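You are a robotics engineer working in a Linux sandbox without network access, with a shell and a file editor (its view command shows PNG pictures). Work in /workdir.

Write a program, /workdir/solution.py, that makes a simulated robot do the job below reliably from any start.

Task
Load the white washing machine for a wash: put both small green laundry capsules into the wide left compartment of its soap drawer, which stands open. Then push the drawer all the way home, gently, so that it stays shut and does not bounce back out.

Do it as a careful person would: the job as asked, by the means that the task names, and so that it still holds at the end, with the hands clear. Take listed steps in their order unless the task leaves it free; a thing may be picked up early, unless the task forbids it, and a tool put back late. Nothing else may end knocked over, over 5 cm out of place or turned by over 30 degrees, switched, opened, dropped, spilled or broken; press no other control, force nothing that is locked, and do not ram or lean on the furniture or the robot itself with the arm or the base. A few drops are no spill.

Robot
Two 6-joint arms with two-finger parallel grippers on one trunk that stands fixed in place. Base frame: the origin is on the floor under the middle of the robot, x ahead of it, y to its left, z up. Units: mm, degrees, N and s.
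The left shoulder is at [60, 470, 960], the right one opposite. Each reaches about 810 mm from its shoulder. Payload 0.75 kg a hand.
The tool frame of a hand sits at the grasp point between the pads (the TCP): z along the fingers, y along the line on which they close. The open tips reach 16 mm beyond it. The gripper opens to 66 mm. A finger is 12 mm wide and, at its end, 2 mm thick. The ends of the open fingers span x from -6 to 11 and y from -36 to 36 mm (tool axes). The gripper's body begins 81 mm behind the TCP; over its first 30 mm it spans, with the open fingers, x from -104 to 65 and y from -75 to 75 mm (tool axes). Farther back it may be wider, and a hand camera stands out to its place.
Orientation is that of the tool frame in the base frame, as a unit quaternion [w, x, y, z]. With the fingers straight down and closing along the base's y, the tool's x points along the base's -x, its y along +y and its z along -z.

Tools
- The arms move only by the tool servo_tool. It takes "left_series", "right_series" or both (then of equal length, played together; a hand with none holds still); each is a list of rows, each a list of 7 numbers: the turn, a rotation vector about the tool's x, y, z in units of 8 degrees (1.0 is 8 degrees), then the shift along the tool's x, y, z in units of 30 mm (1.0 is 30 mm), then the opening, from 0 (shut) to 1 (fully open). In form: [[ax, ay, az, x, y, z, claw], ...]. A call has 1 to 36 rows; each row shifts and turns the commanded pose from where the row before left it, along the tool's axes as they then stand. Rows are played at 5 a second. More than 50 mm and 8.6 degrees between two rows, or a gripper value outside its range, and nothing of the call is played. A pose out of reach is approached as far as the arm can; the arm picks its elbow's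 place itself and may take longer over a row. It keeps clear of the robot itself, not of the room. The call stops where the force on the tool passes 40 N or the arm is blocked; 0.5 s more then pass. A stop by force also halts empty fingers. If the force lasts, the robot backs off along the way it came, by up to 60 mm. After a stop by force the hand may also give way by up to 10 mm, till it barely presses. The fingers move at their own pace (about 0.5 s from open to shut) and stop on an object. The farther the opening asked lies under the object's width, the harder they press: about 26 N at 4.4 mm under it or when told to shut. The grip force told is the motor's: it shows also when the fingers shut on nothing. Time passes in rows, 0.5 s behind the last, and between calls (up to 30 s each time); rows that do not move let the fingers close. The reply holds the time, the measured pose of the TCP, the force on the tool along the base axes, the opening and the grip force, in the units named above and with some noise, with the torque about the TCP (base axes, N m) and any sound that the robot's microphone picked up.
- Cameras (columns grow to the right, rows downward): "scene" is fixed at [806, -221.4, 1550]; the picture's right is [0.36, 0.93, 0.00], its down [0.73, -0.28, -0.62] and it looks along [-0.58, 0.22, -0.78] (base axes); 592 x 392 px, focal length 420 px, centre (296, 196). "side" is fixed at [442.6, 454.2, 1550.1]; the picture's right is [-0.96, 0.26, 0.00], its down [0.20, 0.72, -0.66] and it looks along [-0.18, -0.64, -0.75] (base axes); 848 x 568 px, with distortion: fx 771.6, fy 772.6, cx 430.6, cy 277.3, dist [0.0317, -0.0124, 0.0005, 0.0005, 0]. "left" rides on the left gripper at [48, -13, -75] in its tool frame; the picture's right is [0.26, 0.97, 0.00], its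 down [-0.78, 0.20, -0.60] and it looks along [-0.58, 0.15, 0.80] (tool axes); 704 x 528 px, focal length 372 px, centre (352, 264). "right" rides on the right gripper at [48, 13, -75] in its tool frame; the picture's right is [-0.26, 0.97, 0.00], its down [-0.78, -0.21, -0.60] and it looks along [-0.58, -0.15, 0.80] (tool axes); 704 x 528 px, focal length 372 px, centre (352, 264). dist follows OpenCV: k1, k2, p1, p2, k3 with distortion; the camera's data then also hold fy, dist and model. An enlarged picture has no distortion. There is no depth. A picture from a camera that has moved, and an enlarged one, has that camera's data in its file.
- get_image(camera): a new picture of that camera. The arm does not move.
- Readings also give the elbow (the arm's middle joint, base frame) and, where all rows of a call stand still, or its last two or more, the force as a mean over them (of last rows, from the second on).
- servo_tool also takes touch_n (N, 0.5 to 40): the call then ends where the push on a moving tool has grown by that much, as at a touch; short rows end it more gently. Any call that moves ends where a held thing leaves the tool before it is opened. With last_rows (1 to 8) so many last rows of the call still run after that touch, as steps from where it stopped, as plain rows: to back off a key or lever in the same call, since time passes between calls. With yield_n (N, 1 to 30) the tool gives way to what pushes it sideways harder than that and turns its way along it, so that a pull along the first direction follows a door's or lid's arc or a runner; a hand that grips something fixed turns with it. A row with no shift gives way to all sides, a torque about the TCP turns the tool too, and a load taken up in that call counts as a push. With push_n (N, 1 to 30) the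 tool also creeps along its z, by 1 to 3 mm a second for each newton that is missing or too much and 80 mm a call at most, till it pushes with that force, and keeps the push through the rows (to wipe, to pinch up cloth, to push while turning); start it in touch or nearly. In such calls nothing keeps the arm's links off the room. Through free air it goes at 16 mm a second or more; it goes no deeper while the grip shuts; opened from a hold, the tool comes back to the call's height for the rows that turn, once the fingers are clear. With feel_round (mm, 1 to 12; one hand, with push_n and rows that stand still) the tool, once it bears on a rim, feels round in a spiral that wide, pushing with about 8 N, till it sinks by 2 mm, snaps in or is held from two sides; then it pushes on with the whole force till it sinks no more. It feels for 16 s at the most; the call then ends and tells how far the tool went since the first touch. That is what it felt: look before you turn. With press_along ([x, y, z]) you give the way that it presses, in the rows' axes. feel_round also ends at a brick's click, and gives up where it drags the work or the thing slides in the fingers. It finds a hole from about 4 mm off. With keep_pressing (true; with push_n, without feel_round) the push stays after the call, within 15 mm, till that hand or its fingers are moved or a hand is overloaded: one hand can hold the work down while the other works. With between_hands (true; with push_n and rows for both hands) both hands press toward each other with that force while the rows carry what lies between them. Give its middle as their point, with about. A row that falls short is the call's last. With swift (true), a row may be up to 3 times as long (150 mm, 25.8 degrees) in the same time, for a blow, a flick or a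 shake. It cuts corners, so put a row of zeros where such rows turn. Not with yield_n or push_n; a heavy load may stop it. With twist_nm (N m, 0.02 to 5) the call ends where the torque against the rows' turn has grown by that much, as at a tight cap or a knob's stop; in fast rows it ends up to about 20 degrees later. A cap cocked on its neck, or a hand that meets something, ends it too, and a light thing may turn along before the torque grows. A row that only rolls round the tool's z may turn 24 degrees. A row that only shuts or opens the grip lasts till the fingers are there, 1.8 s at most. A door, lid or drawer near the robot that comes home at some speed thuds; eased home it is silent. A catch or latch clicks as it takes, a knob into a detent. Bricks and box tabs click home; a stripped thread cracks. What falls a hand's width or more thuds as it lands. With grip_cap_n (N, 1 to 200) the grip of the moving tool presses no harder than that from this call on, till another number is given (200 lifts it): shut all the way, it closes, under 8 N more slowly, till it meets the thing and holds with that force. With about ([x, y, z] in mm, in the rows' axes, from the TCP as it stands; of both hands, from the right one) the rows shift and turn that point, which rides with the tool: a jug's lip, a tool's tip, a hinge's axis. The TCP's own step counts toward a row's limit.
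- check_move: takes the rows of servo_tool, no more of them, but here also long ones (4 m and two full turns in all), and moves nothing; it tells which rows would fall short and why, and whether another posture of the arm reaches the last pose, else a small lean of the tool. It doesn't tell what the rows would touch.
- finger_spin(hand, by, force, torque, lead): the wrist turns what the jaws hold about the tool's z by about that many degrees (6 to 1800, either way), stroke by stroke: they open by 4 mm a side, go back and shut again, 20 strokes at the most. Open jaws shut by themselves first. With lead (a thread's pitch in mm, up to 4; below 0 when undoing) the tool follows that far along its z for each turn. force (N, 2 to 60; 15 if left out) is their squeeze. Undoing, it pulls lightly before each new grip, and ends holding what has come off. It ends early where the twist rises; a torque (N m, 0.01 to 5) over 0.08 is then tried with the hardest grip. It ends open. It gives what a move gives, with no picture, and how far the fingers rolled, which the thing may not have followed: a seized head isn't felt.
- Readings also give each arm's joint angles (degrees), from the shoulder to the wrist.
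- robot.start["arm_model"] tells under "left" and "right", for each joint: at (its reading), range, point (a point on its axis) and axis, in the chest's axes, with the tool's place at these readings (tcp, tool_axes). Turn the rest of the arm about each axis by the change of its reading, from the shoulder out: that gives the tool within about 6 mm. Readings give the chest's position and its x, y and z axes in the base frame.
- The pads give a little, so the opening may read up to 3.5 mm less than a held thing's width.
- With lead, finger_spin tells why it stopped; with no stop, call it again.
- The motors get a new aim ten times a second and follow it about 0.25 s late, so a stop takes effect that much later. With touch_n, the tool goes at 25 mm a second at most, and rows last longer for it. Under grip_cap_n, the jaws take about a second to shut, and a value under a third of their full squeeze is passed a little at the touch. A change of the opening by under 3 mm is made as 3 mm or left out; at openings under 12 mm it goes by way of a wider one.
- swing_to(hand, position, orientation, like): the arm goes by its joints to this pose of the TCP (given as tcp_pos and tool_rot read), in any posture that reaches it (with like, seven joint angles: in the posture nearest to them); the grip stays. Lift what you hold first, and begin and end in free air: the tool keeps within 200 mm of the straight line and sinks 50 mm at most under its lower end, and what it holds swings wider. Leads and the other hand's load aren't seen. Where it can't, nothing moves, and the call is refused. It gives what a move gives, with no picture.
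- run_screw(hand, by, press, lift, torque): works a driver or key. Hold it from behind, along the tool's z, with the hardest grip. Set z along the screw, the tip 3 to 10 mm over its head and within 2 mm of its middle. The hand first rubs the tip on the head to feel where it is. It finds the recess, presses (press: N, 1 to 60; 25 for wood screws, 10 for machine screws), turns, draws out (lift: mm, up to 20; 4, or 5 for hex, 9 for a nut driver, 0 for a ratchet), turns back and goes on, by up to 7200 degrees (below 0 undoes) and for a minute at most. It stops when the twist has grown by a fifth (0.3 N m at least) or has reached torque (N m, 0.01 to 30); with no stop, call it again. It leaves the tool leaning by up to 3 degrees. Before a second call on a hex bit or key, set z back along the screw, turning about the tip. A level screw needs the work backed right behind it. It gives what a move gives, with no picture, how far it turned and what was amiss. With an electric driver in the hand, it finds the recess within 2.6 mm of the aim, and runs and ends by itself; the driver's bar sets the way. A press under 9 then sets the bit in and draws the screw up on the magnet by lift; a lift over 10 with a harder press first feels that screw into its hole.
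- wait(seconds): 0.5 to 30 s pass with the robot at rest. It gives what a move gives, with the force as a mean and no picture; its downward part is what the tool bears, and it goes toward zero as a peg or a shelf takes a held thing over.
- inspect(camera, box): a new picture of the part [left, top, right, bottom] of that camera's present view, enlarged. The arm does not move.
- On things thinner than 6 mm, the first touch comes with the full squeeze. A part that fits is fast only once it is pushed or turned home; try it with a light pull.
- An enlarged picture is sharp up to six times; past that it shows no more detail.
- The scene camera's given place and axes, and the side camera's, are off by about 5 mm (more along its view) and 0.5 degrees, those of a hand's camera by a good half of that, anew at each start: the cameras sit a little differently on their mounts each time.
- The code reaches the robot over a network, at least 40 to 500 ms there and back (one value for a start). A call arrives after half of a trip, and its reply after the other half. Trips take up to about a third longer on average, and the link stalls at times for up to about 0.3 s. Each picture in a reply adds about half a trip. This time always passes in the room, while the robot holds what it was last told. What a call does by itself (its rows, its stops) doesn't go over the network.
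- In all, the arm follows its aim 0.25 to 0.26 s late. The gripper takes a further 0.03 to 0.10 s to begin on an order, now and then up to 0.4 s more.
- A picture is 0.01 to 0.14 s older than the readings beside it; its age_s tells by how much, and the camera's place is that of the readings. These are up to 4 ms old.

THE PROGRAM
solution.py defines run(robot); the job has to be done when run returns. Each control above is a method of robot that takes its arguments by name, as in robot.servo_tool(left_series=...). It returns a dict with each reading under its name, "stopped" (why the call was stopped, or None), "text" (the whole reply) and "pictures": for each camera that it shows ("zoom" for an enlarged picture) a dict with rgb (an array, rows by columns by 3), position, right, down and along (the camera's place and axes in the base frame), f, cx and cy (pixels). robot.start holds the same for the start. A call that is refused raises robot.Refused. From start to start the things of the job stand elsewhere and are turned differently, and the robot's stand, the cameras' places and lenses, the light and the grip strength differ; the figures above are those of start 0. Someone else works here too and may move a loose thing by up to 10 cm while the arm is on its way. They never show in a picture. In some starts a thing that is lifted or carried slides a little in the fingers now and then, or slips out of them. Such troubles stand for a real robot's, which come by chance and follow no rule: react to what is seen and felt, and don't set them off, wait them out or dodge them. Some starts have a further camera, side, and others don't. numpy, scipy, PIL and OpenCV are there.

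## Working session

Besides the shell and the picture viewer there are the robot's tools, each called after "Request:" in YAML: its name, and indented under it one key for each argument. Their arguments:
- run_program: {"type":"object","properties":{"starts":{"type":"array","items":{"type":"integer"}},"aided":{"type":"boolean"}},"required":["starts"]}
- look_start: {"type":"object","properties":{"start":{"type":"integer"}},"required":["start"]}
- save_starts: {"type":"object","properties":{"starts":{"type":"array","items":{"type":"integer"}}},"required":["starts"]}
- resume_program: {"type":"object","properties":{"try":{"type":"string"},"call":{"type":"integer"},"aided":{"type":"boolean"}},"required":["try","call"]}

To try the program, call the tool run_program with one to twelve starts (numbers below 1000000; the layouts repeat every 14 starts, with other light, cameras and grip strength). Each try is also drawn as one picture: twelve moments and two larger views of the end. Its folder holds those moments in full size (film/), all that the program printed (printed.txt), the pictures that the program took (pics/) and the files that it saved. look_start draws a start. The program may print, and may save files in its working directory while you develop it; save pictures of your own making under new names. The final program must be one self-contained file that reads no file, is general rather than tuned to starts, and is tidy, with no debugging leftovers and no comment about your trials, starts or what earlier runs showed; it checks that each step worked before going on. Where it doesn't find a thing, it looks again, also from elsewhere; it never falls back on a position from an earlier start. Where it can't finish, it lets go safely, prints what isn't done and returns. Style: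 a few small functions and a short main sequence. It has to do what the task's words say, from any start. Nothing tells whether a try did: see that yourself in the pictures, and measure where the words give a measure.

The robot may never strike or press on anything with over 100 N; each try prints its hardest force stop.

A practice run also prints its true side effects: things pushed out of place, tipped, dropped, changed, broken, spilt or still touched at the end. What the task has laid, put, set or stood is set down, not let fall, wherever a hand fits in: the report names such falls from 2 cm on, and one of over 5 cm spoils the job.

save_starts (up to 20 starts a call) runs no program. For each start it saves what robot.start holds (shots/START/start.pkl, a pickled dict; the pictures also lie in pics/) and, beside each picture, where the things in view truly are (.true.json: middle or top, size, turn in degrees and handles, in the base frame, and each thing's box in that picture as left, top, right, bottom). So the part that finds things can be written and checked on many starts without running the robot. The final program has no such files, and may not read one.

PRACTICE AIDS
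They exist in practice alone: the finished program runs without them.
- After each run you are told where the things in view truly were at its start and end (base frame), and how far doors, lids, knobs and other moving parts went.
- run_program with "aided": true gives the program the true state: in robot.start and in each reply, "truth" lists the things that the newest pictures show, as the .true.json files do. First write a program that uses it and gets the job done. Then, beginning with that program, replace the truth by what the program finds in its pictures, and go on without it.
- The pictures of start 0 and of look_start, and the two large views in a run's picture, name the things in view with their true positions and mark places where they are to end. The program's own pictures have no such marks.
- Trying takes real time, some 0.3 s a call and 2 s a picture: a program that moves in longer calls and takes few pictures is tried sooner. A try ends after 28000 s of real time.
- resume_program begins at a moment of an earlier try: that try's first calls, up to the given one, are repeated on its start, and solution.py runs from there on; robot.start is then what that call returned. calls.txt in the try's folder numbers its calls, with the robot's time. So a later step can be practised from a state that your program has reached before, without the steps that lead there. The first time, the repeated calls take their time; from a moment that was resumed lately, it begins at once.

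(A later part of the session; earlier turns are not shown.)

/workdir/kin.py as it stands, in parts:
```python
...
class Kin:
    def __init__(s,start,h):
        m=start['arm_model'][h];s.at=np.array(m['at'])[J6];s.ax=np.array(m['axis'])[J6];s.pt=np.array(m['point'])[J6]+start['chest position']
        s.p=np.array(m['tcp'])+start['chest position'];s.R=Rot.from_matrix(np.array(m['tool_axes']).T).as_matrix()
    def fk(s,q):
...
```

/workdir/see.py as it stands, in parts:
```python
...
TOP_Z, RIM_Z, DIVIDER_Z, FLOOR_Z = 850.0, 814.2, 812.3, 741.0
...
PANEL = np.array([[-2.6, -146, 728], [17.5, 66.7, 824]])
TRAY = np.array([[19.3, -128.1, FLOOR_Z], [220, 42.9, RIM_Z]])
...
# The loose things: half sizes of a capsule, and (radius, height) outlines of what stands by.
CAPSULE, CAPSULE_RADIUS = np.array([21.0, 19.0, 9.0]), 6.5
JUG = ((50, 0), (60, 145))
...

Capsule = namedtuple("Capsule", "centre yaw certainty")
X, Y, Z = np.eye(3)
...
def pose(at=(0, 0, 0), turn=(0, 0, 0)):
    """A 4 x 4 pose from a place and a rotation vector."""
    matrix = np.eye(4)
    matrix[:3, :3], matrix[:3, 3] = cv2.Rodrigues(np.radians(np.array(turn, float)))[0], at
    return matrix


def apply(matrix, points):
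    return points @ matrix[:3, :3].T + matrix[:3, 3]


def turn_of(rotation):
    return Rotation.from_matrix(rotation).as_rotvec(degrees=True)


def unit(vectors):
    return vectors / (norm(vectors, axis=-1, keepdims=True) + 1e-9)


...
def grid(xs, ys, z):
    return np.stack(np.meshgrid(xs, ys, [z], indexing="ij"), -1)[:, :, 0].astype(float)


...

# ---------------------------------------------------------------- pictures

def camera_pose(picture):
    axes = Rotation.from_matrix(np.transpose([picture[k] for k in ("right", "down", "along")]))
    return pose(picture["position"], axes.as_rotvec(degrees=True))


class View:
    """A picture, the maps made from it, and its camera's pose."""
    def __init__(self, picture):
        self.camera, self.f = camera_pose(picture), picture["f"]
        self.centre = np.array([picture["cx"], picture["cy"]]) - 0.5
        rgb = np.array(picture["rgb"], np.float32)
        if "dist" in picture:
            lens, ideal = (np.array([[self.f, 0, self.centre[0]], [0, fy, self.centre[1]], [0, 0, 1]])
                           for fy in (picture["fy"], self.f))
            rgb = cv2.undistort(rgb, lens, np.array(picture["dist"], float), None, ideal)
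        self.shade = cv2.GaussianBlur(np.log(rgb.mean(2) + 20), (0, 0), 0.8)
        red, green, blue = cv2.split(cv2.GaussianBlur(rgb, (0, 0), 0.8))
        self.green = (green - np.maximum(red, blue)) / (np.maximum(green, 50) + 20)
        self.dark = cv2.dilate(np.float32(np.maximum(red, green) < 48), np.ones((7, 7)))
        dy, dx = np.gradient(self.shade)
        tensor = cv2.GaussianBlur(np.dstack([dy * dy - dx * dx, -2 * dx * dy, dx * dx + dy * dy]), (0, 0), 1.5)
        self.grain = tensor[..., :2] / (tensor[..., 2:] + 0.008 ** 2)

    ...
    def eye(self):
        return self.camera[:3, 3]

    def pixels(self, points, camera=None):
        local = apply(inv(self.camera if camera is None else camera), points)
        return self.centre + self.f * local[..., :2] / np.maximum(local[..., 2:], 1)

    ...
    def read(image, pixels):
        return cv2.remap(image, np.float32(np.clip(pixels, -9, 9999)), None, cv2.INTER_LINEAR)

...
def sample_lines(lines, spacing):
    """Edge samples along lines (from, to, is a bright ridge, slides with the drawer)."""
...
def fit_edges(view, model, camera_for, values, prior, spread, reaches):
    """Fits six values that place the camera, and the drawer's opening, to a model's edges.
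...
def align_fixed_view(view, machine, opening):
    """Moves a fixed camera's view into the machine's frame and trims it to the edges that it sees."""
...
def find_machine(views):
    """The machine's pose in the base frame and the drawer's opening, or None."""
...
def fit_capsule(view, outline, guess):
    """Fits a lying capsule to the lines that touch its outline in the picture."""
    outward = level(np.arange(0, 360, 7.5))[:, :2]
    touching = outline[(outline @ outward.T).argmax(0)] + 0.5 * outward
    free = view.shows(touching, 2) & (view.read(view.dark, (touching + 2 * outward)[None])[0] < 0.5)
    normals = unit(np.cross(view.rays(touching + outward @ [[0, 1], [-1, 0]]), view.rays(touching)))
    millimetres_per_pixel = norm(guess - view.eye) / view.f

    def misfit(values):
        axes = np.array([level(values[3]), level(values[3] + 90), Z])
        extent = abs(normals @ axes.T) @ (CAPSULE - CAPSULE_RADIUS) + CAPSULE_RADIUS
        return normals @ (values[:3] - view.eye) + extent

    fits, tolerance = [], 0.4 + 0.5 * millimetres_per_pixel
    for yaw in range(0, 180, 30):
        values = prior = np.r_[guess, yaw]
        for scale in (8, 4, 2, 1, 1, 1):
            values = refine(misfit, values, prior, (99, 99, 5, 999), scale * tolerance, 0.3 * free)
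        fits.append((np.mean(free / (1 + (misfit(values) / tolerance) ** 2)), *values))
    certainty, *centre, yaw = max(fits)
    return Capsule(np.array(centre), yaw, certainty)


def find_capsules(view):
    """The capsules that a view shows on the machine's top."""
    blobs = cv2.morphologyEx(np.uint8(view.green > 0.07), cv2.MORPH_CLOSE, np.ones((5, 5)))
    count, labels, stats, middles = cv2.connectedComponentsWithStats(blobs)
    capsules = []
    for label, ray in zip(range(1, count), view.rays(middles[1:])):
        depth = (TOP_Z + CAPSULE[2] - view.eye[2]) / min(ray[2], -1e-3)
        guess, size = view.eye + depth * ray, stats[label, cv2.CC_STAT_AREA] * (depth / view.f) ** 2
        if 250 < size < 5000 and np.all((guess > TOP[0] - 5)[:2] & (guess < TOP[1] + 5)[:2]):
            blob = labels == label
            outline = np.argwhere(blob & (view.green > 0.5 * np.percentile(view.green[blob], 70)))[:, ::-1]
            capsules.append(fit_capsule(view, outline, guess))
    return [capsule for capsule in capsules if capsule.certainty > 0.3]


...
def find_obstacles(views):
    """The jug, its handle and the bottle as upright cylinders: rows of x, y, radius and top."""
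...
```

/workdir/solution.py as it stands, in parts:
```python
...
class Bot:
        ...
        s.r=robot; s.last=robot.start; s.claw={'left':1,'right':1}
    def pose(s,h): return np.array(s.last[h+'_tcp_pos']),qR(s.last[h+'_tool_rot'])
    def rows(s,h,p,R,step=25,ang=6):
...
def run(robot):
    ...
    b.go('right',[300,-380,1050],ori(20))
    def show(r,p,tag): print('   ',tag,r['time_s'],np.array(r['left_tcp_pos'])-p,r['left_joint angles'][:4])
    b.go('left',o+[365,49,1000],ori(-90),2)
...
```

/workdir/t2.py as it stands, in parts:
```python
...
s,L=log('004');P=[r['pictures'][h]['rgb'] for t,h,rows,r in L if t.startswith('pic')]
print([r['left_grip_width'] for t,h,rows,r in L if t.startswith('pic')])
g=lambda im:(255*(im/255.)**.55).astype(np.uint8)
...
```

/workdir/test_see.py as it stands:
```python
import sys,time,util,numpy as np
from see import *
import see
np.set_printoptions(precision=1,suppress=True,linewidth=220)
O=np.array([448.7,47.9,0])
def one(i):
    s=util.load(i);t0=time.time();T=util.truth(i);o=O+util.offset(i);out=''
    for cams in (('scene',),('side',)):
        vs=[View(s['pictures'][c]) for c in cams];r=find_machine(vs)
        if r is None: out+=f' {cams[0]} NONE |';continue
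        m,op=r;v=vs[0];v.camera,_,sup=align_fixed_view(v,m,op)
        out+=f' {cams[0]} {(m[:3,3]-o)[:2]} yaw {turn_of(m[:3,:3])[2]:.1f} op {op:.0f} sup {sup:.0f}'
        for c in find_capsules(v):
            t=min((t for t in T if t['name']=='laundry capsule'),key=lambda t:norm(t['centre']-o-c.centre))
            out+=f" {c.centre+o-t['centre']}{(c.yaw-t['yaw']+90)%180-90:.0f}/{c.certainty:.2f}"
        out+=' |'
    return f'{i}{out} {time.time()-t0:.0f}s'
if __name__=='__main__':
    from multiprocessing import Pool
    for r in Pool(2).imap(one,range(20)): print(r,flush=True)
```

```bash
cd /workdir && python - <<'E'
s=open('see.py').read()
s=s.replace("self.green = (green - np.maximum(red, blue)) / (np.maximum(green, 50) + 20)","self.green = (green - np.maximum(red, blue)) / (np.maximum(green, 30) + 12)")
s=s.replace("np.array([21.0, 19.0, 9.0]), 6.5","np.array([21.0, 19.0, 8.5]), 7.2")
s=s.replace("view.green > 0.07","view.green > 0.1")
s=s.replace("+ 0.5 * outward\n","+ 0.25 * outward\n")
open('see.py','w').write(s)
E
python test_see.py
cat > act.py <<'E'


def green_in_compartment(view, opening):
    """The green spots on the wide compartment's floor, one for every 4 square millimetres."""
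    spots = grid(np.arange(TRAY[0, 0] - opening, 10, 2), np.arange(-44, 45, 2), FLOOR_Z + 12)
    return spots[view.read(view.green, view.pixels(spots)) > 0.1]


# ---------------------------------------------------------------- the arms

class Setback(Exception):
    """A step did not work."""


def aim(at, heading, tilt=0.0, lean=0.0, point=(0, 0, 0)):
    """A hand's pose with this point of it at a place: fingers down, but tilted towards the heading
    and leant towards the back of the machine."""
    return pose(at, -lean * Y) @ pose(turn=heading * Z) @ pose(turn=(180 - tilt) * Y) @ pose(np.negative(point))


def drawn_back(tool, distance):
    return tool @ pose(-distance * Z)


def between(start, end, step, turn=4.0):
    """Evenly spaced poses from the start, which is left out, to the end."""
    shift, spin = (end - start)[:3, 3], turn_of(start[:3, :3].T @ end[:3, :3])
    count = int(max(norm(shift) / step, norm(spin) / turn)) + 1
    return [pose(part * shift) @ start @ pose(turn=part * spin) for part in np.arange(1, count + 1) / count]


class Arm:
    """One arm. It learns from its camera how far its joints are off their readings."""

    def __init__(self, robot, side):
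        start, model = robot.start, robot.start["arm_model"][side]
        self.robot, self.side, self.sign = robot, side, 1 if side == "left" else -1
        self.zero, self.limits, self.pivots, self.axes = (np.array(model[key])[JOINTS]
                                                          for key in ("at", "range", "point", "axis"))
        self.hand = pose(model["tcp"], turn_of(np.transpose(model["tool_axes"])))
        self.chest = pose(start["chest position"], turn_of(np.transpose(start["chest axes"])))
        self.frame, self.offsets, self.lag = np.eye(4), np.zeros(6), np.zeros(6)
        self.claw, self.calibrated = 1.0, False
        self.note(start)
        self.lens = self.mount = inv(self.forward(self.joints)[0]) @ camera_pose(start["pictures"][side])

    @property
    def tool(self):
        return self.frame @ self.forward(self.joints + self.offsets)[0]

    @property
    def shoulder(self):
        return apply(self.frame @ self.chest, self.pivots[1])

    @property
    def holding(self):
        return self.claw == 0 and 28 < self.width < 50

    def forward(self, joints):
        """The tool's pose in the base frame, and how it changes with each joint."""
        link, hinges = self.chest, []
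        for pivot, axis, angle in zip(self.pivots, self.axes, joints - self.zero):
            hinges.append((apply(link, pivot), link[:3, :3] @ axis))
            link = link @ pose(pivot, angle * axis) @ pose(-pivot)
        tool, (pivots, axes) = link @ self.hand, np.swapaxes(hinges, 0, 1)
        return tool, np.hstack([np.radians(np.cross(axes, tool[:3, 3] - pivots)), axes])

    def solve(self, goal, joints):
        """The joint angles near the given ones for a pose in the base frame."""
        for _ in range(20):
            tool, slopes = self.forward(joints)
            error = np.r_[(goal - tool)[:3, 3], turn_of(goal[:3, :3] @ tool[:3, :3].T)]
            if norm(error) < 0.02:
                break
            change = np.linalg.solve(slopes @ slopes.T + 0.003 * np.eye(6), slopes @ error)
            joints = np.clip(joints + change / max(1, abs(change).max() / 10), *self.limits.T)
        return joints

    def stretch(self, tool):
        return norm(drawn_back(tool, WRIST)[:3, 3] - self.shoulder)

    def within_reach(self, tool):
        """The pose, drawn towards the shoulder as far as is needed to reach it."""
        while self.stretch(tool) > REACH - 15:
            tool = pose(5 * unit(self.shoulder - tool[:3, 3]) * (1, 1, 0)) @ tool
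        return tool

    def note(self, reply):
        at, turn, angles, self.width = (reply[f"{self.side}_{key}"]
                                        for key in ("tcp_pos", "tool_rot", "joint angles", "grip_width"))
        reading = pose(at, Rotation.from_quat(np.roll(turn, -1)).as_rotvec(degrees=True))
        self.joints = self.solve(reading, np.array(angles)[JOINTS])

    def play(self, steps, **options):
        """Plays relative steps; tells why they were stopped, if they were."""
        rows = [np.r_[turn_of(step[:3, :3]) / 8, step[:3, 3] / 30, self.claw].tolist() for step in steps]
        for first in range(0, len(rows), 36):
            reply = self.robot.servo_tool(**{f"{self.side}_series": rows[first:first + 36]}, **options)
            self.note(reply)
            if reply["stopped"]:
                return reply["stopped"]
        return None

    def move(self, *goals, step=20.0):
        """Goes straight from goal to goal, leading each joint by the lag that its friction causes."""
        joints, lag = self.joints, self.lag
        commands = [self.forward(joints + lag)[0]]
        for start, end in zip((self.tool, *goals), goals):
            for waypoint in between(start, end, step):
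                change = self.solve(inv(self.frame) @ waypoint, joints + self.offsets) - self.offsets - joints
                joints, lag = joints + change, np.clip(lag + 8 * change, -FRICTION_LAG, FRICTION_LAG)
                commands += between(commands[-1], self.forward(joints + lag)[0], 45, 8)
        stopped = self.play([inv(before) @ after for before, after in zip(commands, commands[1:])])
        self.lag = np.clip(lag + joints - self.joints, -FRICTION_LAG, FRICTION_LAG)
        if stopped:
            raise Setback(f"the {self.side} arm was stopped ({stopped})")

    def settle(self, *goals, step=20.0, tolerance=2.0):
        """Moves, and makes up for what it falls short of the last goal."""
        self.move(*goals, step=step)
        for _ in range(2):
            if norm((self.tool - goals[-1])[:3, 3]) > tolerance:
                self.move(goals[-1], step=step)

    def grip(self, width, force=GRIP_FORCE):
        self.claw = min(width / WIDEST, 1.0)
        self.play([np.eye(4)] * 2, grip_cap_n=force)

    def park(self):
        self.move(self.frame @ aim((300, 380 * self.sign, 1050), -20 * self.sign))

    def look(self):
        view = View(self.robot.get_image(camera=self.side)["pictures"][self.side])
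        self.joints = self.solve(view.camera @ inv(self.lens), self.joints)
        view.camera = self.tool @ self.mount
        return view

    def find_fingers(self, view):
        """Learns where the camera sits on the hand from the open fingers in its picture."""
        edges = sample_lines([(*(np.array(edge) * (1, sign, 1)), False, False)
                              for edge in FINGER_EDGES for sign in (-1, 1)], 2)
        values, _ = fit_edges(view, lambda *_: edges, lambda trial: self.lens @ pose(trial[:3], trial[3:]),
                              np.zeros(7), np.zeros(7), (3, 3, 3, 0.3, 0.3, 0.3, 1), (25, 20, 14, 10, 7, 5, 4))
        self.mount = self.lens @ pose(values[:3], values[3:6])

    def find_self(self, view, opening):
        """Learns the joints' offsets from the drawer in a view; returns the drawer's opening."""
        def camera_for(offsets):
            return self.frame @ self.forward(self.joints + offsets)[0] @ self.mount

        prior = np.r_[self.offsets, opening]
        if self.calibrated:
            starts, spread, reaches = [prior], (0.5, 0.5, 0.5, 1, 1, 1, 3), (12, 9, 7, 5, 4)
        else:
            starts = [prior + np.r_[0, 0, 0, wrist, 0, 0] for wrist in itertools.product((-4, 0, 4), repeat=2)]
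            spread, reaches = (1.5, 1.5, 1.5, 4, 4, 4, 5), (24, 18, 14, 10, 7, 5, 4)
        values, support = max((fit_edges(view, machine_edges, camera_for, start, prior, spread, reaches)
                               for start in starts), key=lambda fit: fit[1])
        if support < (30 if self.calibrated else 70):
            raise Setback(f"the {self.side} hand's camera does not make out the drawer")
        self.offsets, self.calibrated = values[:6], True
        view.camera = camera_for(self.offsets)
        return values[6]


# ---------------------------------------------------------------- planning

def clearance(tools, obstacles):
    """The least gap between the hand, in any of these poses, and the obstacles."""
    balls = np.vstack([apply(tool, HAND_BALLS[:, :3]) for tool in tools])[:, None]
    aside = norm(balls[..., :2] - obstacles[:, :2], axis=-1) - obstacles[:, 2]
    gaps = np.hypot(aside.clip(0), (balls[..., 2] - obstacles[:, 3]).clip(0))
    return (gaps.min(1, initial=999) - np.tile(HAND_BALLS[:, 3], len(tools))).min()


def overlook(arm):
    return arm.within_reach(aim((-90, TRAY[:, 1].mean() + 85 * arm.sign, 1000), -75 * arm.sign))


def edge_of_top(arm):
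    return arm.within_reach(aim((45, 0, CARRY_Z), -55 * arm.sign, 25, point=PINCH))


def in_compartment(arm, x, z):
    """The pose for a capsule at this place, with the hand leaning clear of the compartment's ends."""
    return aim((x, -6 * arm.sign, z), -90 * arm.sign, 8, np.clip(0.6 * (x - MIDDLE_X), -14, 14), PINCH)


def reaches_compartment(arm):
    return arm.stretch(in_compartment(arm, MIDDLE_X - 24, CARRY_Z)) < REACH


def grasp_pose(centre, heading, tilt):
    """The pose that has a capsule between the pads, with the fingertips just off the top."""
    tool = aim(centre, heading, tilt, point=PINCH)
    return pose((centre[2] - CAPSULE[2] + 1.5 - apply(tool, TIP_CORNER)[2]) * Z) @ tool


def plan_grasp(arm, capsule, obstacles, current=None):
    """The cost, heading and tilt of the arm's best grasp; the cost is infinite where it has none."""
    bearing = np.degrees(np.arctan2(*(capsule.centre - arm.shoulder)[1::-1]))
    plans = [(np.inf, 0, 0)]
    for swing, tilt in itertools.product(range(-70, 71, 4), range(18, 49, 5)):
        heading = bearing + swing
        grasp, skew = grasp_pose(capsule.centre, heading, tilt), (heading - capsule.yaw + 45) % 90 - 45
        if abs(skew) < 24 and arm.stretch(grasp) < REACH:
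            way = [grasp, drawn_back(grasp, 90), *between(drawn_back(grasp, 45), edge_of_top(arm), 60, 30)]
            gap = clearance(way, obstacles)
            cost = (skew / 8) ** 2 + (swing / 40) ** 2 + ((tilt - 26) / 12) ** 2 + (max(30 - gap, 0) / 8) ** 2
            if current is not None:
                cost += (norm(turn_of(current[:3, :3].T @ grasp[:3, :3])) / 20) ** 2
            plans.append((cost if gap > 0 else np.inf, heading, tilt))
    return min(plans)


# ---------------------------------------------------------------- the job

class Laundry:
    """The two arms and what is known of the washer."""

    def __init__(self, robot):
        self.robot, self.arms = robot, [Arm(robot, side) for side in ("left", "right")]
        self.cameras = [name for name in ("scene", "side") if name in robot.start["pictures"]]
        self.machine, self.opening, self.active = None, None, None
        self.obstacles, self.green, self.loaded = np.zeros((0, 4)), np.zeros((0, 3)), 0

    def fixed_views(self):
        return [View(self.robot.get_image(camera=name)["pictures"][name]) for name in self.cameras]

    def find_washer(self):
        for arm in self.arms:
            arm.park()
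        found = find_machine(self.fixed_views())
        if found is None:
            raise Setback("the washer's open drawer is not to be seen")
        self.machine, self.opening = found
        for arm in self.arms:
            arm.frame = inv(self.machine)

    @property
    def placer(self):
        return min(self.arms, key=lambda arm: arm.stretch(in_compartment(arm, MIDDLE_X, CARRY_Z)))

    def use(self, arm):
        """Brings this arm over the drawer, with the other out of the way, and calibrates it."""
        if self.active not in (None, arm):
            self.active.park()
        self.active = arm
        arm.move(overlook(arm))
        view = arm.look()
        if not arm.calibrated:
            arm.find_fingers(view)
        self.opening = arm.find_self(view, self.opening)
        return view

    def survey(self, arm):
        """Looks over the top; notes the obstacles and returns the capsules that lie there."""
        views = [self.use(arm)]
        for heading in (-50, -5):
            arm.move(arm.within_reach(aim((-70, -100 + 130 * arm.sign, 1030), heading * arm.sign, 25)))
            views.append(arm.look())
        for view in self.fixed_views():
            view.camera, _, support = align_fixed_view(view, self.machine, self.opening)
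            views += [view] if support > 60 else []
        self.obstacles, capsules = find_obstacles(views), []
        for capsule in sorted((each for view in views for each in find_capsules(view)), key=lambda c: -c.certainty):
            if all(norm((capsule.centre - other.centre)[:2]) > 32 for other in capsules):
                capsules.append(capsule)
        return capsules

    def in_the_way(self, capsules, target):
        others = [[*each.centre[:2], 24, TOP_Z + 18] for each in capsules if each is not target]
        return np.vstack([self.obstacles, *others])

    def pick(self, arm, capsule, obstacles):
        """Closes in on a capsule, looking at each stage, and lifts it."""
        _, heading, tilt = plan_grasp(arm, capsule, obstacles)
        distance = 90
        for _ in range(8):
            arm.settle(drawn_back(grasp_pose(capsule.centre, heading, tilt), distance), tolerance=5)
            expected = capsule.centre
            capsule = min(find_capsules(arm.look()), key=lambda each: norm(each.centre - expected), default=None)
            if capsule is None or norm(capsule.centre - expected) > 35:
                raise Setback("a capsule was no longer where it had been seen")
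            cost, heading, tilt = plan_grasp(arm, capsule, obstacles, arm.tool)
            if cost == np.inf:
                raise Setback("a capsule lies out of reach")
            grasp = grasp_pose(capsule.centre, heading, tilt)
            offset = inv(grasp) @ arm.tool
            if distance < 90 and norm(offset[:2, 3]) < 7 and norm(turn_of(offset[:3, :3])) < 9:
                break
            distance = 34
        else:
            raise Setback("the hand did not line up with a capsule")
        arm.settle(grasp, step=8)
        arm.grip(0)
        if not arm.holding:
            raise Setback("the fingers missed a capsule")
        arm.move(pose(15 * Z) @ drawn_back(grasp, 20), step=8)

    def place(self, arm):
        """Sets the held capsule down in the freer end of the wide compartment."""
        back, front = -60, TRAY[0, 0] - self.opening + 53
        x = front if len(self.green) > 75 and self.green[:, 0].mean() > MIDDLE_X else back
        arm.settle(edge_of_top(arm), in_compartment(arm, x, CARRY_Z), step=15, tolerance=5)
        for z in (RIM_Z + 10, FLOOR_Z + 19):
            self.opening = arm.find_self(arm.look(), self.opening)
            arm.settle(in_compartment(arm, x, z), step=8)
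        if not arm.holding or arm.tool[2, 3] > FLOOR_Z + 50:
            raise Setback("a capsule did not get down into the compartment")
        arm.grip(arm.width + 10)
        arm.move(in_compartment(arm, x, CARRY_Z), step=10)

    def count_loaded(self, arm):
        arm.move(aim((MIDDLE_X, 15 * arm.sign, 970), -90 * arm.sign))
        view = arm.look()
        self.opening = arm.find_self(view, self.opening)
        before, self.green = self.green, green_in_compartment(view, self.opening)
        self.loaded += len(self.green) > len(before) + 100

    def withdraw(self, arm):
        """Opens the empty hand and lifts it clear."""
        arm.move(pose(max(960 - arm.tool[2, 3], 0) * Z) @ arm.tool)
        arm.grip(WIDEST)

    def load_one(self):
        capsules = self.survey(self.placer)
        plans = [(plan_grasp(arm, capsule, self.in_the_way(capsules, capsule))[0], arm, capsule)
                 for arm in [self.placer] for capsule in capsules]
        cost, arm, capsule = min(plans, key=lambda plan: plan[0], default=(np.inf, None, None))
        if cost == np.inf:
            raise Setback("no capsule is to be seen within reach")
        self.pick(arm, capsule, self.in_the_way(capsules, capsule))
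        self.place(arm)

    def shut_drawer(self):
        arm = self.placer

        def pushing(x, z=808):
            return aim((x, -25, z), -90 * arm.sign, 0, np.interp(x, (-190, -60), (20, 40)), FINGERTIP)

        self.use(arm)
        face = PANEL[0, 0] - self.opening
        arm.grip(0)
        arm.settle(pushing(face - 22, 880), tolerance=5)
        arm.settle(pushing(face - 22), step=10)
        arm.move(pushing(-60), pushing(-25), step=5)
        for x in (-20, -15, -10, -5, 0, 5, 10):
            arm.move(pushing(x), step=2)
        arm.move(pushing(-40), pushing(-60, 900))


def run(robot):
    job = Laundry(robot)
    job.find_washer()
    for _ in range(5):
        if job.loaded < 2:
            try:
                job.load_one()
            except Setback as setback:
                print(setback)
            job.withdraw(job.placer)
            job.count_loaded(job.placer)
    job.shut_drawer()
    job.placer.park()
E
python - <<'E'
s=open('/workdir/see.py').read()
s=s.replace('''Capsule = namedtuple''','''# The hand, in the tool frame: the pads' middle, their lowest corner, and balls that cover it.
PINCH, FINGERTIP, TIP_CORNER = np.array([[3, 0, 10], [3, 0, 16.4], [8.5, 0, 16.4]])
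HAND_BALLS = np.array([[3, side * y, z, radius] for side in (-1, 1)
                       for y, z, radius in ((35, 8, 8), (42, -15, 15), (50, -50, 28), (50, -100, 36))]
                      + [[55, 0, -80, 24], [-85, 0, -118, 42], [0, 0, -150, 48], [0, 0, -210, 50]])
WIDEST, GRIP_FORCE = 66.0, 10.0

# The arm: its joints among the readings, how far friction lets each lag, and the wrist's reach.
JOINTS, FRICTION_LAG = [0, 1, 3, 4, 5, 6], np.array([0.12, 0.9, 0.55, 0.15, 0.35, 0.2])
WRIST, REACH = 200.0, 585.0
CARRY_Z, MIDDLE_X = TOP_Z + 42, -83.0

Capsule = namedtuple''')
open('/workdir/see.py','w').write(s)
E
cat > dev.py <<'E'


# ---- development logging
import pickle, time, traceback
np.set_printoptions(precision=1, suppress=True, linewidth=220)
_LOG, _OUT, _T = [], [], [0.0]
def say(*a): _OUT.append('%6.1f ' % _T[0] + ' '.join(str(np.round(x, 1)) if isinstance(x, (float, np.floating)) else str(x) for x in a))
class Spy:
    def __init__(s, robot): s.r, s.start, s.n = robot, robot.start, 0
    def __getattr__(s, name):
        f = getattr(s.r, name)
        if name == 'Refused': return f
        def call(**kw):
            r = f(**kw); s.n += 1; _T[0] = r.get('time_s', _T[0]); s.last = r if 'time_s' in r else getattr(s, 'last', r)
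            _LOG.append(('call', name, kw, r))
            if r.get('stopped'): say('#', s.n, 'STOPPED', r['stopped'])
            for l in r['text'].split('\n'):
                if 'sound' in l.lower() or 'heard' in l.lower(): say('#', s.n, l)
            return r
        return call
def wrap(owner, name, after):
    f = getattr(owner, name) if not isinstance(owner, dict) else owner[name]
    def g(*a, **k):
        try: r = f(*a, **k)
        except Setback as e: say('SETBACK in', name, e); raise
        after(r, *a, **k); return r
    if isinstance(owner, dict): owner[name] = g
    else: setattr(owner, name, g)
def _move(r, a, *goals, **k):
    l = a.robot.last; t = a.tool; g = goals[-1]
    say('#%d' % a.robot.n, a.side[0], 'to', g[:3, 3].round(), 'err', (t - g)[:3, 3], turn_of(t[:3, :3] @ g[:3, :3].T), 'F', np.round(l[a.side + '_wrist_force']), 'w', a.width, 'q', a.joints.round())
wrap(Arm, 'move', _move)
wrap(Arm, 'grip', lambda r, a, *x, **k: say('#%d' % a.robot.n, 'grip', x, a.width, a.robot.last[a.side + '_gripper_force']))
def _look(v, a): v.entry = dict(camera=v.camera, tool=a.tool, joints=a.joints, side=a.side, call=len(_LOG) - 1); _LOG.append(('look', v.entry))
wrap(Arm, 'look', _look)
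_SUP = []
wrap(globals(), 'fit_edges', lambda r, *a, **k: _SUP.append(r[1]))
def _self(r, a, v, o): v.entry.update(camera=v.camera, tool=a.tool, fitted=True); say('  self', a.offsets, 'open', r, 'support', np.round(_SUP[-9:] if len(_SUP) >= 9 else _SUP[-1:])); _SUP.clear()
wrap(Arm, 'find_self', _self)
def _fing(r, a, v): m = inv(a.lens) @ a.mount; say('  mount', m[:3, 3], turn_of(m[:3, :3]), _SUP[-1]); _SUP.clear()
wrap(Arm, 'find_fingers', _fing)
wrap(globals(), 'find_capsules', lambda r, v: r and say('  caps', *[f'{c.centre} {c.yaw % 180:.0f} {c.certainty:.2f};' for c in r]))
def _obs(r, views, *a): say('  obstacles', r[:, :2].round().tolist()); _LOG.append(('survey', [(v.camera, getattr(v, 'entry', {}).get('call')) for v in views], r)); _SUP.clear()
wrap(globals(), 'find_obstacles', _obs)
def _mach(r, *a): say('machine', r and (r[0][:3, 3], turn_of(r[0][:3, :3])[2].round(1), round(r[1]))); _SUP.clear()
wrap(globals(), 'find_machine', _mach)
wrap(globals(), 'plan_grasp', lambda r, a, c, *x: say('  plan', a.side[0], c.centre, np.array(r)))
wrap(globals(), 'green_in_compartment', lambda r, *a: say('  green', len(r) * 4, r.mean(0) if len(r) else ''))
for _n in ('pick', 'place', 'load_one', 'shut_drawer'): wrap(Laundry, _n, lambda *a, _n=_n, **k: say('done', _n))
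_run = run
def run(robot):
    try: _run(Spy(robot))
    except Exception: say(traceback.format_exc()); print(traceback.format_exc())
    finally:
        open('debug.txt', 'w').write('\n'.join(_OUT) + '\n'); pickle.dump((robot.start, _LOG), open('log.pkl', 'wb'))
E
cat > build.sh <<'E'
#!/bin/sh
cd /workdir
cat see.py act.py > final.py
if [ "$1" = dev ]; then cat final.py dev.py > solution.py; else cp final.py solution.py; fi
python -c "import solution"
E
chmod +x build.sh; ./build.sh dev
```

```text
0 scene [13.9 -0.8] yaw -0.1 op 178 sup 284 [ 0.1  0.  -2.9]17/0.40 [-1.2 -0.6 -3.1]-85/0.37 | side [-5.  -0.3] yaw -0.3 op 179 sup 215 [ 2.3 -5.  -4.4]6/0.35 [ 1.  -0.3 -2.3]2/0.45 | 3s
1 scene [-4.4 11.3] yaw -0.1 op 181 sup 275 [ 0.  -1.1 -3.2]89/0.48 [-0.6 -1.6 -3.1]-12/0.45 | side [ 0.7 -1.5] yaw -0.1 op 180 sup 221 [-0.2 -4.5 -4.8]-7/0.45 [ 0.1 -0.3 -2.4]-87/0.49 | 2s
2 scene [ 1.4 -2.3] yaw -0.2 op 180 sup 239 [-0.8 -5.5 -2.6]-11/0.48 [ 0.4 -2.6 -2.4]-90/0.54 | side [-0.7  3.2] yaw 0.5 op 179 sup 174 [ 3.1  1.9 -3.3]89/0.50 [ 1.8  1.1 -3.2]-12/0.43 | 3s
3 scene [2.8 7.7] yaw -0.5 op 177 sup 191 [ 4.1  3.8 -1.7]-21/0.45 [-0.1  4.6 -2.4]-11/0.48 | side [-1.1 -2.6] yaw -0.3 op 180 sup 218 [ 1.9 -1.  -2.7]-90/0.51 [ 1.3  0.9 -1.2]-90/0.49 | 3s
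4 scene [ -8.7 -24.1] yaw -1.0 op 185 sup 219 [ 3.5 -3.3 -2.1]-84/0.37 [ 2.3  7.3 -2.4]-23/0.39 | side [-4.4  2.1] yaw -0.4 op 181 sup 238 [-0.9  4.5 -6.2]3/0.38 [ 0.2  1.5 -3.6]-14/0.40 | 2s
5 scene [0.4 4. ] yaw -0.7 op 177 sup 262 [ 4.5 -8.  -3.6]85/0.41 [ 0.1  3.  -1.8]-90/0.52 | side [-2.  -0.9] yaw -0.3 op 181 sup 271 [-0.9  2.  -3.1]88/0.50 [ 0.2  0.5 -4.3]-5/0.42 | 3s
6 scene [ 1.7 -1.8] yaw 0.6 op 178 sup 213 [ 1.4 -5.2 -1.5]86/0.56 [ 4.5 -6.  -1.5]-84/0.50 | side [-0.1 -1.3] yaw -0.2 op 180 sup 242 [-1.1  2.8 -3.3]5/0.31 [-0.3  5.  -7.4]1/0.54 | 2s
7 scene [3.7 2.9] yaw 0.6 op 182 sup 267 [ 5.   5.8 -3.4]-4/0.76 [ 3.1  1.5 -2.1]89/0.71 | side [3.3 5.2] yaw 0.2 op 180 sup 245 [-2.1 -6.9 -5.8]2/0.36 [-0.4 -0.1 -1.7]-89/0.51 | 3s
8 scene [-4.9 -0.2] yaw -0.8 op 178 sup 262 [ 2.  -4.1 -3.7]-16/0.51 [-0.9  2.7 -1.3]8/0.49 | side [0.9 5.6] yaw -0.3 op 180 sup 228 [-1.4  5.5 -6.7]3/0.49 [-1.7  2.3 -4.9]-9/0.46 | 2s
9 scene [ 1.7 -7.7] yaw -0.6 op 184 sup 247 [ 5.5 -0.8 -3.8]5/0.57 [ 4.4  4.  -4.3]-0/0.61 | side [-5.1  1.9] yaw 0.1 op 180 sup 227 [ 0.2  5.  -5.9]-2/0.59 [-0.1  3.4 -5.7]4/0.52 | 2s
10 scene [-6.  -1.4] yaw 0.1 op 181 sup 204 [ 0.   2.3 -2.3]-79/0.53 [ 0.5  1.5 -2.2]-89/0.53 | side [-1.2  3.7] yaw -0.3 op 181 sup 231 [ 1.  -2.6 -2.6]-90/0.51 [ 2.4 -1.1 -2. ]-88/0.51 | 3s
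11 scene [-4.3 -5.1] yaw -1.1 op 186 sup 235 [-0.3 -3.5 -4.5]-0/0.65 [-1.3  5.7 -4.8]3/0.53 | side [-1.3  1.6] yaw 1.0 op 181 sup 254 [ 7.2 -5.5 -4.1]-6/0.78 [ 6.4 -3.5 -4.6]-3/0.80 | 2s
12 scene [-7.2 -5.3] yaw 0.7 op 180 sup 230 [-0.7  3.9 -5. ]-7/0.47 [-1.7  4.2 -6.6]-1/0.50 | side [-1.1 -4.5] yaw -0.4 op 179 sup 220 [ 3.7 -3.8 -3.4]-86/0.47 [ 3.  -1.9 -3. ]-89/0.53 | 3s
13 scene [1.3 0.1] yaw 0.1 op 181 sup 231 [ 3.7  4.6 -4.5]3/0.62 [ 3.   2.4 -5.2]-3/0.61 | side [3.9 7.9] yaw -0.3 op 180 sup 277 [-0.5  0.3 -3.4]3/0.49 [-0.6 -0.1 -2.4]-90/0.46 | 3s
14 scene [-1.3 -1.1] yaw -0.3 op 179 sup 214 [ 0.5  1.2 -2.8]-13/0.43 [-0.1  2.1 -3.8]6/0.42 | side [-4.4 -4.3] yaw -0.2 op 180 sup 235 [ 2.   2.7 -1.4]-3/0.34 | 2s
15 scene [-0.6  0.4] yaw -0.2 op 179 sup 285 [-1.3 -0.2 -3.3]12/0.46 [-0.9  0.7 -3.2]-89/0.45 | side [ 3.3 -7.7] yaw -0.3 op 182 sup 237 [ 0.3 -1.9 -2.7]10/0.42 [ 0.9  2.8 -2.1]88/0.51 | 3s
16 scene [-10.5  -9.2] yaw -0.5 op 179 sup 270 [ 1.6  2.3 -3. ]13/0.49 [ 4.7  2.  -3.2]90/0.60 | side [ 0.3 -1.8] yaw 0.3 op 180 sup 224 [-1.3 -6.  -5.3]-5/0.54 [-0.2 -4.4 -5.1]1/0.57 | 3s
17 scene [-5.9  3.1] yaw -0.4 op 178 sup 251 [ 3.1 -4.4 -2.9]-16/0.46 [ 2.7 -4.3 -3.6]-11/0.52 | side [2.8 2.2] yaw -0.1 op 181 sup 248 [-0.2  5.1 -5.9]-7/0.48 [-1.2  5.4 -7.4]-3/0.42 | 2s
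18 scene [-0.9 15.6] yaw 0.0 op 180 sup 278 [ 0.  -1.4 -1.8]-41/0.36 [-0.3 -1.9 -3.2]13/0.39 | side [-5.9  3. ] yaw -0.7 op 183 sup 276 [ 3.   3.2 -2. ]-87/0.48 [ 0.3  2.2 -2.6]84/0.34 | 3s
19 scene [ 6.3 -4.8] yaw -0.1 op 182 sup 247 [ 6.3 -7.  -2.9]90/0.57 [ 1.5  1.8 -0.9]-90/0.52 | side [-2.1  6.1] yaw 0.0 op 181 sup 260 [ 0.4 -3.3 -3. ]89/0.64 [ 1.1 -5.5 -5.2]-1/0.54 | 3s
```

Request:
run_program:
  starts: [0]
  aided: true

```text
start 0: the program ran to its end; ended at 139 s after 90 calls; force stops 1, the hardest at 46 N; side effects: washer drawer is still touched; picture: runs/006_start0/film.png
truly, at the start (base frame, mm): laundry capsule middle [561.0, -9.0, 859.0], turned 90.0 degrees; washing machine soap drawer inside top [370.0, 49.0, 741.0], turned -90.0 degrees; laundry capsule middle [544.0, -203.0, 859.0], turned 101.0 degrees; washing machine soap drawer middle [347.0, 5.0, 770.0], slid to 180.0 (shut 0.0, open 200.0); washing machine program dial middle [436.0, -175.0, 776.0], turned to 0.0 degrees (shut 0.0, open 315.0); washing machine power button middle [444.0, -330.0, 760.0], slid to -0.0 (shut 0.0, open 2.0); tumble dryer start button middle [424.0, 195.0, 760.0], slid to -0.0 (shut 0.0, open 2.0); powder scale tare button middle [524.0, 275.0, 869.0], slid to -0.0 (shut 0.0, open 2.0); open detergent bottle middle [670.0, -300.0, 935.0], turned -90.0 degrees; washing machine start button middle [444.0, -435.0, 760.0], slid to -0.0 (shut 0.0, open 2.0); monday lid middle [371.0, -529.0, 857.0], turned to -0.0 degrees (shut 0.0, open 100.0); tumble dryer power button middle [424.0, 300.0, 760.0], slid to -0.0 (shut 0.0, open 2.0); tuesday lid middle [371.0, -560.0, 857.0], turned to -0.0 degrees (shut 0.0, open 100.0); powder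 scale middle [610.0, 330.0, 859.0], turned -90.0 degrees; wednesday lid middle [371.0, -591.0, 857.0], turned to -0.0 degrees (shut 0.0, open 100.0); calcium tablet middle [476.0, -580.0, 842.0], turned -90.0 degrees
truly, at the end (base frame, mm): laundry capsule middle [399.0, 56.0, 750.0], turned 1.0 degrees; washing machine soap drawer inside top [377.0, 49.0, 741.0], turned -90.0 degrees; laundry capsule middle [544.0, -203.0, 859.0], turned 101.0 degrees; washing machine soap drawer middle [354.0, 5.0, 770.0], slid to 172.9 (shut 0.0, open 200.0); monday lid middle [371.0, -529.0, 857.0], turned to -0.0 degrees (shut 0.0, open 100.0); washing machine program dial middle [436.0, -175.0, 776.0], turned to 0.0 degrees (shut 0.0, open 315.0); tuesday lid middle [371.0, -560.0, 857.0], turned to -0.0 degrees (shut 0.0, open 100.0); wednesday lid middle [371.0, -591.0, 857.0], turned to -0.0 degrees (shut 0.0, open 100.0); thursday lid middle [371.0, -622.0, 857.0], turned to -0.0 degrees (shut 0.0, open 100.0); pill organiser middle [375.0, -622.0, 845.0], turned -90.0 degrees; washing machine start button middle [444.0, -435.0, 760.0], slid to -0.0 (shut 0.0, open 2.0); washing machine power button middle [444.0, -330.0, 760.0], slid to -0.0 (shut 0.0, open 2.0); calcium tablet middle [476.0, -580.0, 842.0], turned -90.0 degrees; friday lid middle [371.0, -653.0, 857.0], turned to -0.0 degrees (shut 0.0, open 100.0); calcium tablet middle [465.0, -609.0, 842.0], turned -90.0 degrees; pill dish middle [485.0, -600.0, 842.0], turned -90.0 degrees
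truly, parts that move: washing machine soap drawer slides from 0 (shut) to 200 (open) mm: 180 at the start, 172.9 to 180 on the way, 172.9 at the end; washing machine program dial turns from 0 (shut) to 315 (open) degrees: 0 at the start, 0 to 0 on the way, 0 at the end; washing machine power button slides from 0 (shut) to 2 (open) mm: -0 at the start, -0 to -0 on the way, -0 at the end; tumble dryer start button slides from 0 (shut) to 2 (open) mm: -0 at the start, -0 to -0 on the way, -0 at the end; powder scale tare button slides from 0 (shut) to 2 (open) mm: -0 at the start, -0 to -0 on the way, -0 at the end; washing machine start button slides from 0 (shut) to 2 (open) mm: -0 at the start, -0 to -0 on the way, -0 at the end; monday lid turns from 0 (shut) to 100 (open) degrees: -0 at the start, -0 to -0 on the way, -0 at the end; tumble dryer power button slides from 0 (shut) to 2 (open) mm: -0 at the start, -0 to -0 on the way, -0 at the end
no capsule is to be seen within reach
no capsule is to be seen within reach
no capsule is to be seen within reach
no capsule is to be seen within reach
Traceback (most recent call last):
  File "solution.py", line 744, in run
    try: _run(Spy(robot))
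         ~~~~^^^^^^^^^^^^
  File "solution.py", line 691, in run
    job.shut_drawer()
    ~~~~~~~~~~~~~~~^^
  File "solution.py", line 716, in g
    try: r = f(*a, **k)
             ~^^^^^^^^^
  File "solution.py", line 673, in shut_drawer
    arm.settle(pushing(face - 22), step=10)
    ~~~~~~~~~~^^^^^^^^^^^^^^^^^^^^^^^^^^^^^
  File "solution.py", line 450, in settle
    self.move(goals[-1], step=step)
    ~~~~~~~~~^^^^^^^^^^^^^^^^^^^^^^
  File "solution.py", line 716, in g
    try: r = f(*a, **k)
             ~^^^^^^^^^
  File "solution.py", line 443, in move
    raise Setback(f"the {self.side} arm was stopped ({stopped})")
<run_path>.Setback: the left arm was stopped (stopped in row 2 (left hand): the force on the tool passed its limit at 46 N (the readings are from after the stop); the commanded pose is now the measured one)
```

```bash
cd /workdir && awk 'NR<=62' runs/006_start0/debug.txt | cut -c1-200; echo ...; grep -n "#8[4-9]\|#90" runs/006_start0/debug.txt | cut -c1-220
```

```text
   3.5 #1 l to [ 300.  380. 1050.] err [-2.7  0.5  0.6] [-0.5  0.4 -0. ] F [10. -4.  3.] w 66.0 q [ 20. -20. 112.   1.  88.   0.]
   6.0 #2 r to [ 300. -380. 1050.] err [-2.8  0.7 -0.6] [ 0.2  0.  -0.2] F [11.  6.  4.] w 66.0 q [ 21. -20. 112.   0.  87.   1.]
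   6.0 machine (array([462.4,  47.3,   0. ]), np.float64(-0.1), 179)
  12.6 #5 l to [ -90.   42. 1000.] err [ 0.   0.1 -2.3] [ 0.8  0.1 -0.1] F [-13.  15.  -6.] w 66.0 q [ 51.  28.  62.  -0.  91. -25.]
  12.6   mount [ 1.2 -0.2 -3.7] [ 0.1  0.1 -0. ] 104.0
  12.6   self [-1.2  0.1  0.   0.9 -1.4 -1. ] open 166.0 support [134.  43.  66.  86. 154.  43.  70.  87.  95.]
  16.0 #7 l to [ -70.   30. 1030.] err [-1.2  0.6 -6.9] [ 1.   0.4 -0.2] F [ 12. -14.   4.] w 66.0 q [51. 15. 81. -1. 62.  0.]
  19.5 #9 l to [ -70.   30. 1030.] err [-0.4 -0.2  2.5] [ 0.1 -0.1 -0.1] F [-9. 15. -6.] w 66.0 q [ 58.  20.  72. -21.  75.  56.]
  19.5   obstacles [[230.0, -353.0], [425.0, -148.0], [507.0, -116.0]]
  19.5   caps [ 109.5 -271.1  850.8] 104 0.88;
  19.5   caps [124.8 -63.  851.8] 90 0.86; [ 111.8 -271.8  850.9] 104 0.89;
  19.5   caps [ 100.  -259.5  858.4] 103 0.41; [123.1 -61.9 852.2] 88 0.71;
  19.5   caps [112.5 -57.  856. ] 106 0.41; [  94.  -251.7  855.9] 16 0.38;
  19.5   caps [  98.5 -256.8  854.4] 107 0.39; [113.7 -56.7 856.5] 95 0.44;
  19.5   plan l [ 111.8 -271.8  850.9] [inf  0.  0.]
  19.5   plan l [124.8 -63.  851.8] [  8.1 -16.6  48. ]
  19.5   plan l [124.8 -63.  851.8] [  8.1 -16.6  48. ]
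  24.0 #13 l to [ 55. -42. 922.] err [ 0.1 -1.9  2. ] [ 0.2 -0.1 -0.2] F [-10.  15.   2.] w 66.0 q [ 55.  41.  66. -45.  41.  64.]
  24.0   caps [113.  -57.  855.4] 89 0.92;
  24.0   plan l [113.  -57.  855.4] [ 5.2 -8.9 48. ]
  25.5 #15 l to [ 83. -52. 888.] err [ 2.6 -1.5  1.3] [-0.1 -0.2  0. ] F [-15.  20.   2.] w 66.0 q [ 54.  53.  51. -46.  49.  68.]
  25.5   caps [113.1 -55.1 856. ] 89 0.76;
  25.5   plan l [113.1 -55.1 856. ] [ 4.9 -8.7 48. ]
  27.5 #17 l to [108. -54. 866.] err [ 2.4 -0.5  0.7] [-0.2 -0.1  0.3] F [-16.  22.   2.] w 66.0 q [ 52.  60.  41. -44.  49.  64.]
  28.6 #18 l to [108. -54. 866.] err [ 2.4 -0.6  0.5] [-0.  -0.3  0.1] F [ 15. -20.   1.] w 66.0 q [ 52.  60.  42. -44.  49.  64.]
  29.5 #19 l to [108. -54. 866.] err [1.3 0.1 0.6] [ 0.  -0.3 -0.2] F [ 18. -24.  -0.] w 65.8 q [ 52.  59.  43. -44.  49.  64.]
  32.1 #20 grip (0,) 36.1 3.8
  33.8 #21 l to [ 93. -52. 895.] err [ -1.1   0.5 -14.7] [0.8 1.  0.1] F [ 17. -22.  -5.] w 33.2 q [ 54.  55.  48. -44.  50.  65.]
  33.8 done pick
  39.2 #22 l to [-62.  -8. 902.] err [-0.7  0.2  3.9] [-0.4 -0.2 -0.1] F [ 12. -16.  -2.] w 33.2 q [ 55.  32.  75.  -8.  60. -33.]
  39.2   self [-1.2  0.5 -0.1  0.9 -2.  -0.3] open 165.5 support [48.]
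  42.0 #24 l to [-62.  -8. 834.] err [-0.7 -0.8 10.4] [-0.4 -0.4  0.1] F [ 1. -0.  5.] w 33.2 q [ 55.  36.  80.  -9.  51. -32.]
  43.1 #25 l to [-62.  -8. 834.] err [-1.4 -1.  -0.3] [ 0.   0.  -0.2] F [-8. 12.  3.] w 33.2 q [ 55.  37.  80.  -9.  51. -32.]
  43.1   self [-1.1  0.6 -0.6  0.5 -1.6 -0.5] open 164.6 support [64.]
  45.8 #27 l to [-62.  -8. 770.] err [ 2.3 -0.8  0.3] [ 0.3 -0.4  0. ] F [ 2. -2.  5.] w 33.2 q [ 55.  44.  81. -11.  43. -30.]
  46.7 #28 l to [-62.  -8. 770.] err [ 0.4  0.9 -2.4] [ 0.1 -0.  -0. ] F [ 10. -14.  -3.] w 33.2 q [ 55.  44.  82. -10.  42. -30.]
  47.6 #29 l to [-62.  -8. 770.] err [-0.2  0.4 -1.8] [0.  0.5 0.5] F [-1.  3. -6.] w 33.2 q [ 55.  44.  81. -10.  43. -30.]
  48.9 #30 grip (43.2,) 43.2 0.1
  52.4 #31 l to [-62.  -8. 902.] err [-0.7 -0.5 -3.9] [-0.1  0.2  0.2] F [ 1. -1. -8.] w 43.2 q [ 55.  32.  76.  -8.  60. -33.]
  52.4 done place
  52.4 done load_one
  53.8 #32 l to [-63.  -8. 960.] err [-0.1  0.2  0.6] [0.1 0.1 0. ] F [ 0. -1. -7.] w 43.2 q [ 55.  29.  68.  -7.  70. -35.]
  55.1 #33 grip (66.0,) 66.0 0.0
  56.7 #34 l to [-83.  15. 970.] err [-0.4  0.3  3.2] [-0.2  0.1  0.1] F [-14.  17.  -6.] w 66.0 q [ 53.  33.  57.  -0.  91. -38.]
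  56.7   self [-1.2  0.5 -0.5  0.8 -1.4 -0.7] open 164.5 support [115.]
  56.7   green 1276 [-55.1   6.2 753. ]
  58.5 #36 l to [ -90.   42. 1000.] err [-1.5 -1.  -3.9] [ 0.6  0.3 -0.1] F [ 13. -18.   3.] w 66.0 q [ 52.  28.  62.  -1.  92. -24.]
  58.5   self [-1.3  0.4 -0.4  1.  -1.2 -1. ] open 163.4 support [151.]
  61.3 #38 l to [ -70.   30. 1030.] err [1.2 1.4 1. ] [ 0.1 -0.1  0.3] F [ 12. -14.   4.] w 66.0 q [51. 14. 81. -1. 62.  1.]
  64.6 #40 l to [ -70.   30. 1030.] err [ 0.8 -0.1  4.6] [-0.3 -0.5  0.2] F [-9. 15. -6.] w 66.0 q [ 58.  19.  72. -22.  74.  57.]
  64.6   obstacles [[230.0, -353.0], [55.0, 17.0], [-10.0, 76.0]]
  64.6   caps [ 110.6 -269.9  850.3] 104 0.87;
  64.6   caps [ 113.6 -271.1  850.3] 105 0.85;
  64.6   caps [ 102.1 -259.9  857.1] 102 0.46;
  64.6   caps [  94.9 -251.3  856.8] 71 0.38;
  64.6   caps [  98.6 -256.6  854.5] 107 0.35;
  64.6   plan l [ 110.6 -269.9  850.3] [inf  0.  0.]
  64.6 SETBACK in load_one no capsule is to be seen within reach
  67.3 #44 l to [ -70.   30. 1035.] err [ 0.6 -0.6  0.1] [ 0. -0. -0.] F [-6. 13. -5.] w 66.0 q [ 58.  19.  72. -22.  75.  57.]
  68.3 #45 grip (66.0,) 66.0 0.1
  73.7 #46 l to [-83.  15. 970.] err [ 2.  -1.4  2.9] [ 0.1 -0.2  0.2] F [-12.  19.  -6.] w 66.0 q [ 53.  34.  56.  -1.  91. -37.]
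  73.7   self [-1.3  0.4 -0.4  1.  -1.4 -0.9] open 161.1 support [109.]
...
115: 127.4 #84 l to [ -90.   42. 1000.] err [-1.3 -0.9 -3.1] [ 0.7  0.5 -0.3] F [ 13. -19.   4.] w 66.0 q [ 53.  28.  61.  -2.  93. -23.]
117: 131.8 #86 grip (0,) 0.0 2.7
118: 134.0 #87 l to [-187.  -28.  895.] err [1.5 0.7 0.9] [ 0.  -0.2 -0.1] F [ 0. -3.  5.] w 0.0 q [ 74.  28.  84. -25.  65.  -6.]
119: 136.3 #88 l to [-187.  -28.  823.] err [ 5.3  0.1 11.4] [-0.2 -1.3 -0.2] F [-1.  3. 17.] w 0.0 q [ 74.  34.  87. -29.  56.  -1.]
120: 137.4 #89 l to [-187.  -28.  823.] err [ 7.9  0.4 11.5] [-0.4 -1.5 -0.1] F [-2. 13. 28.] w 0.0 q [ 74.  34.  88. -29.  56.  -1.]
```

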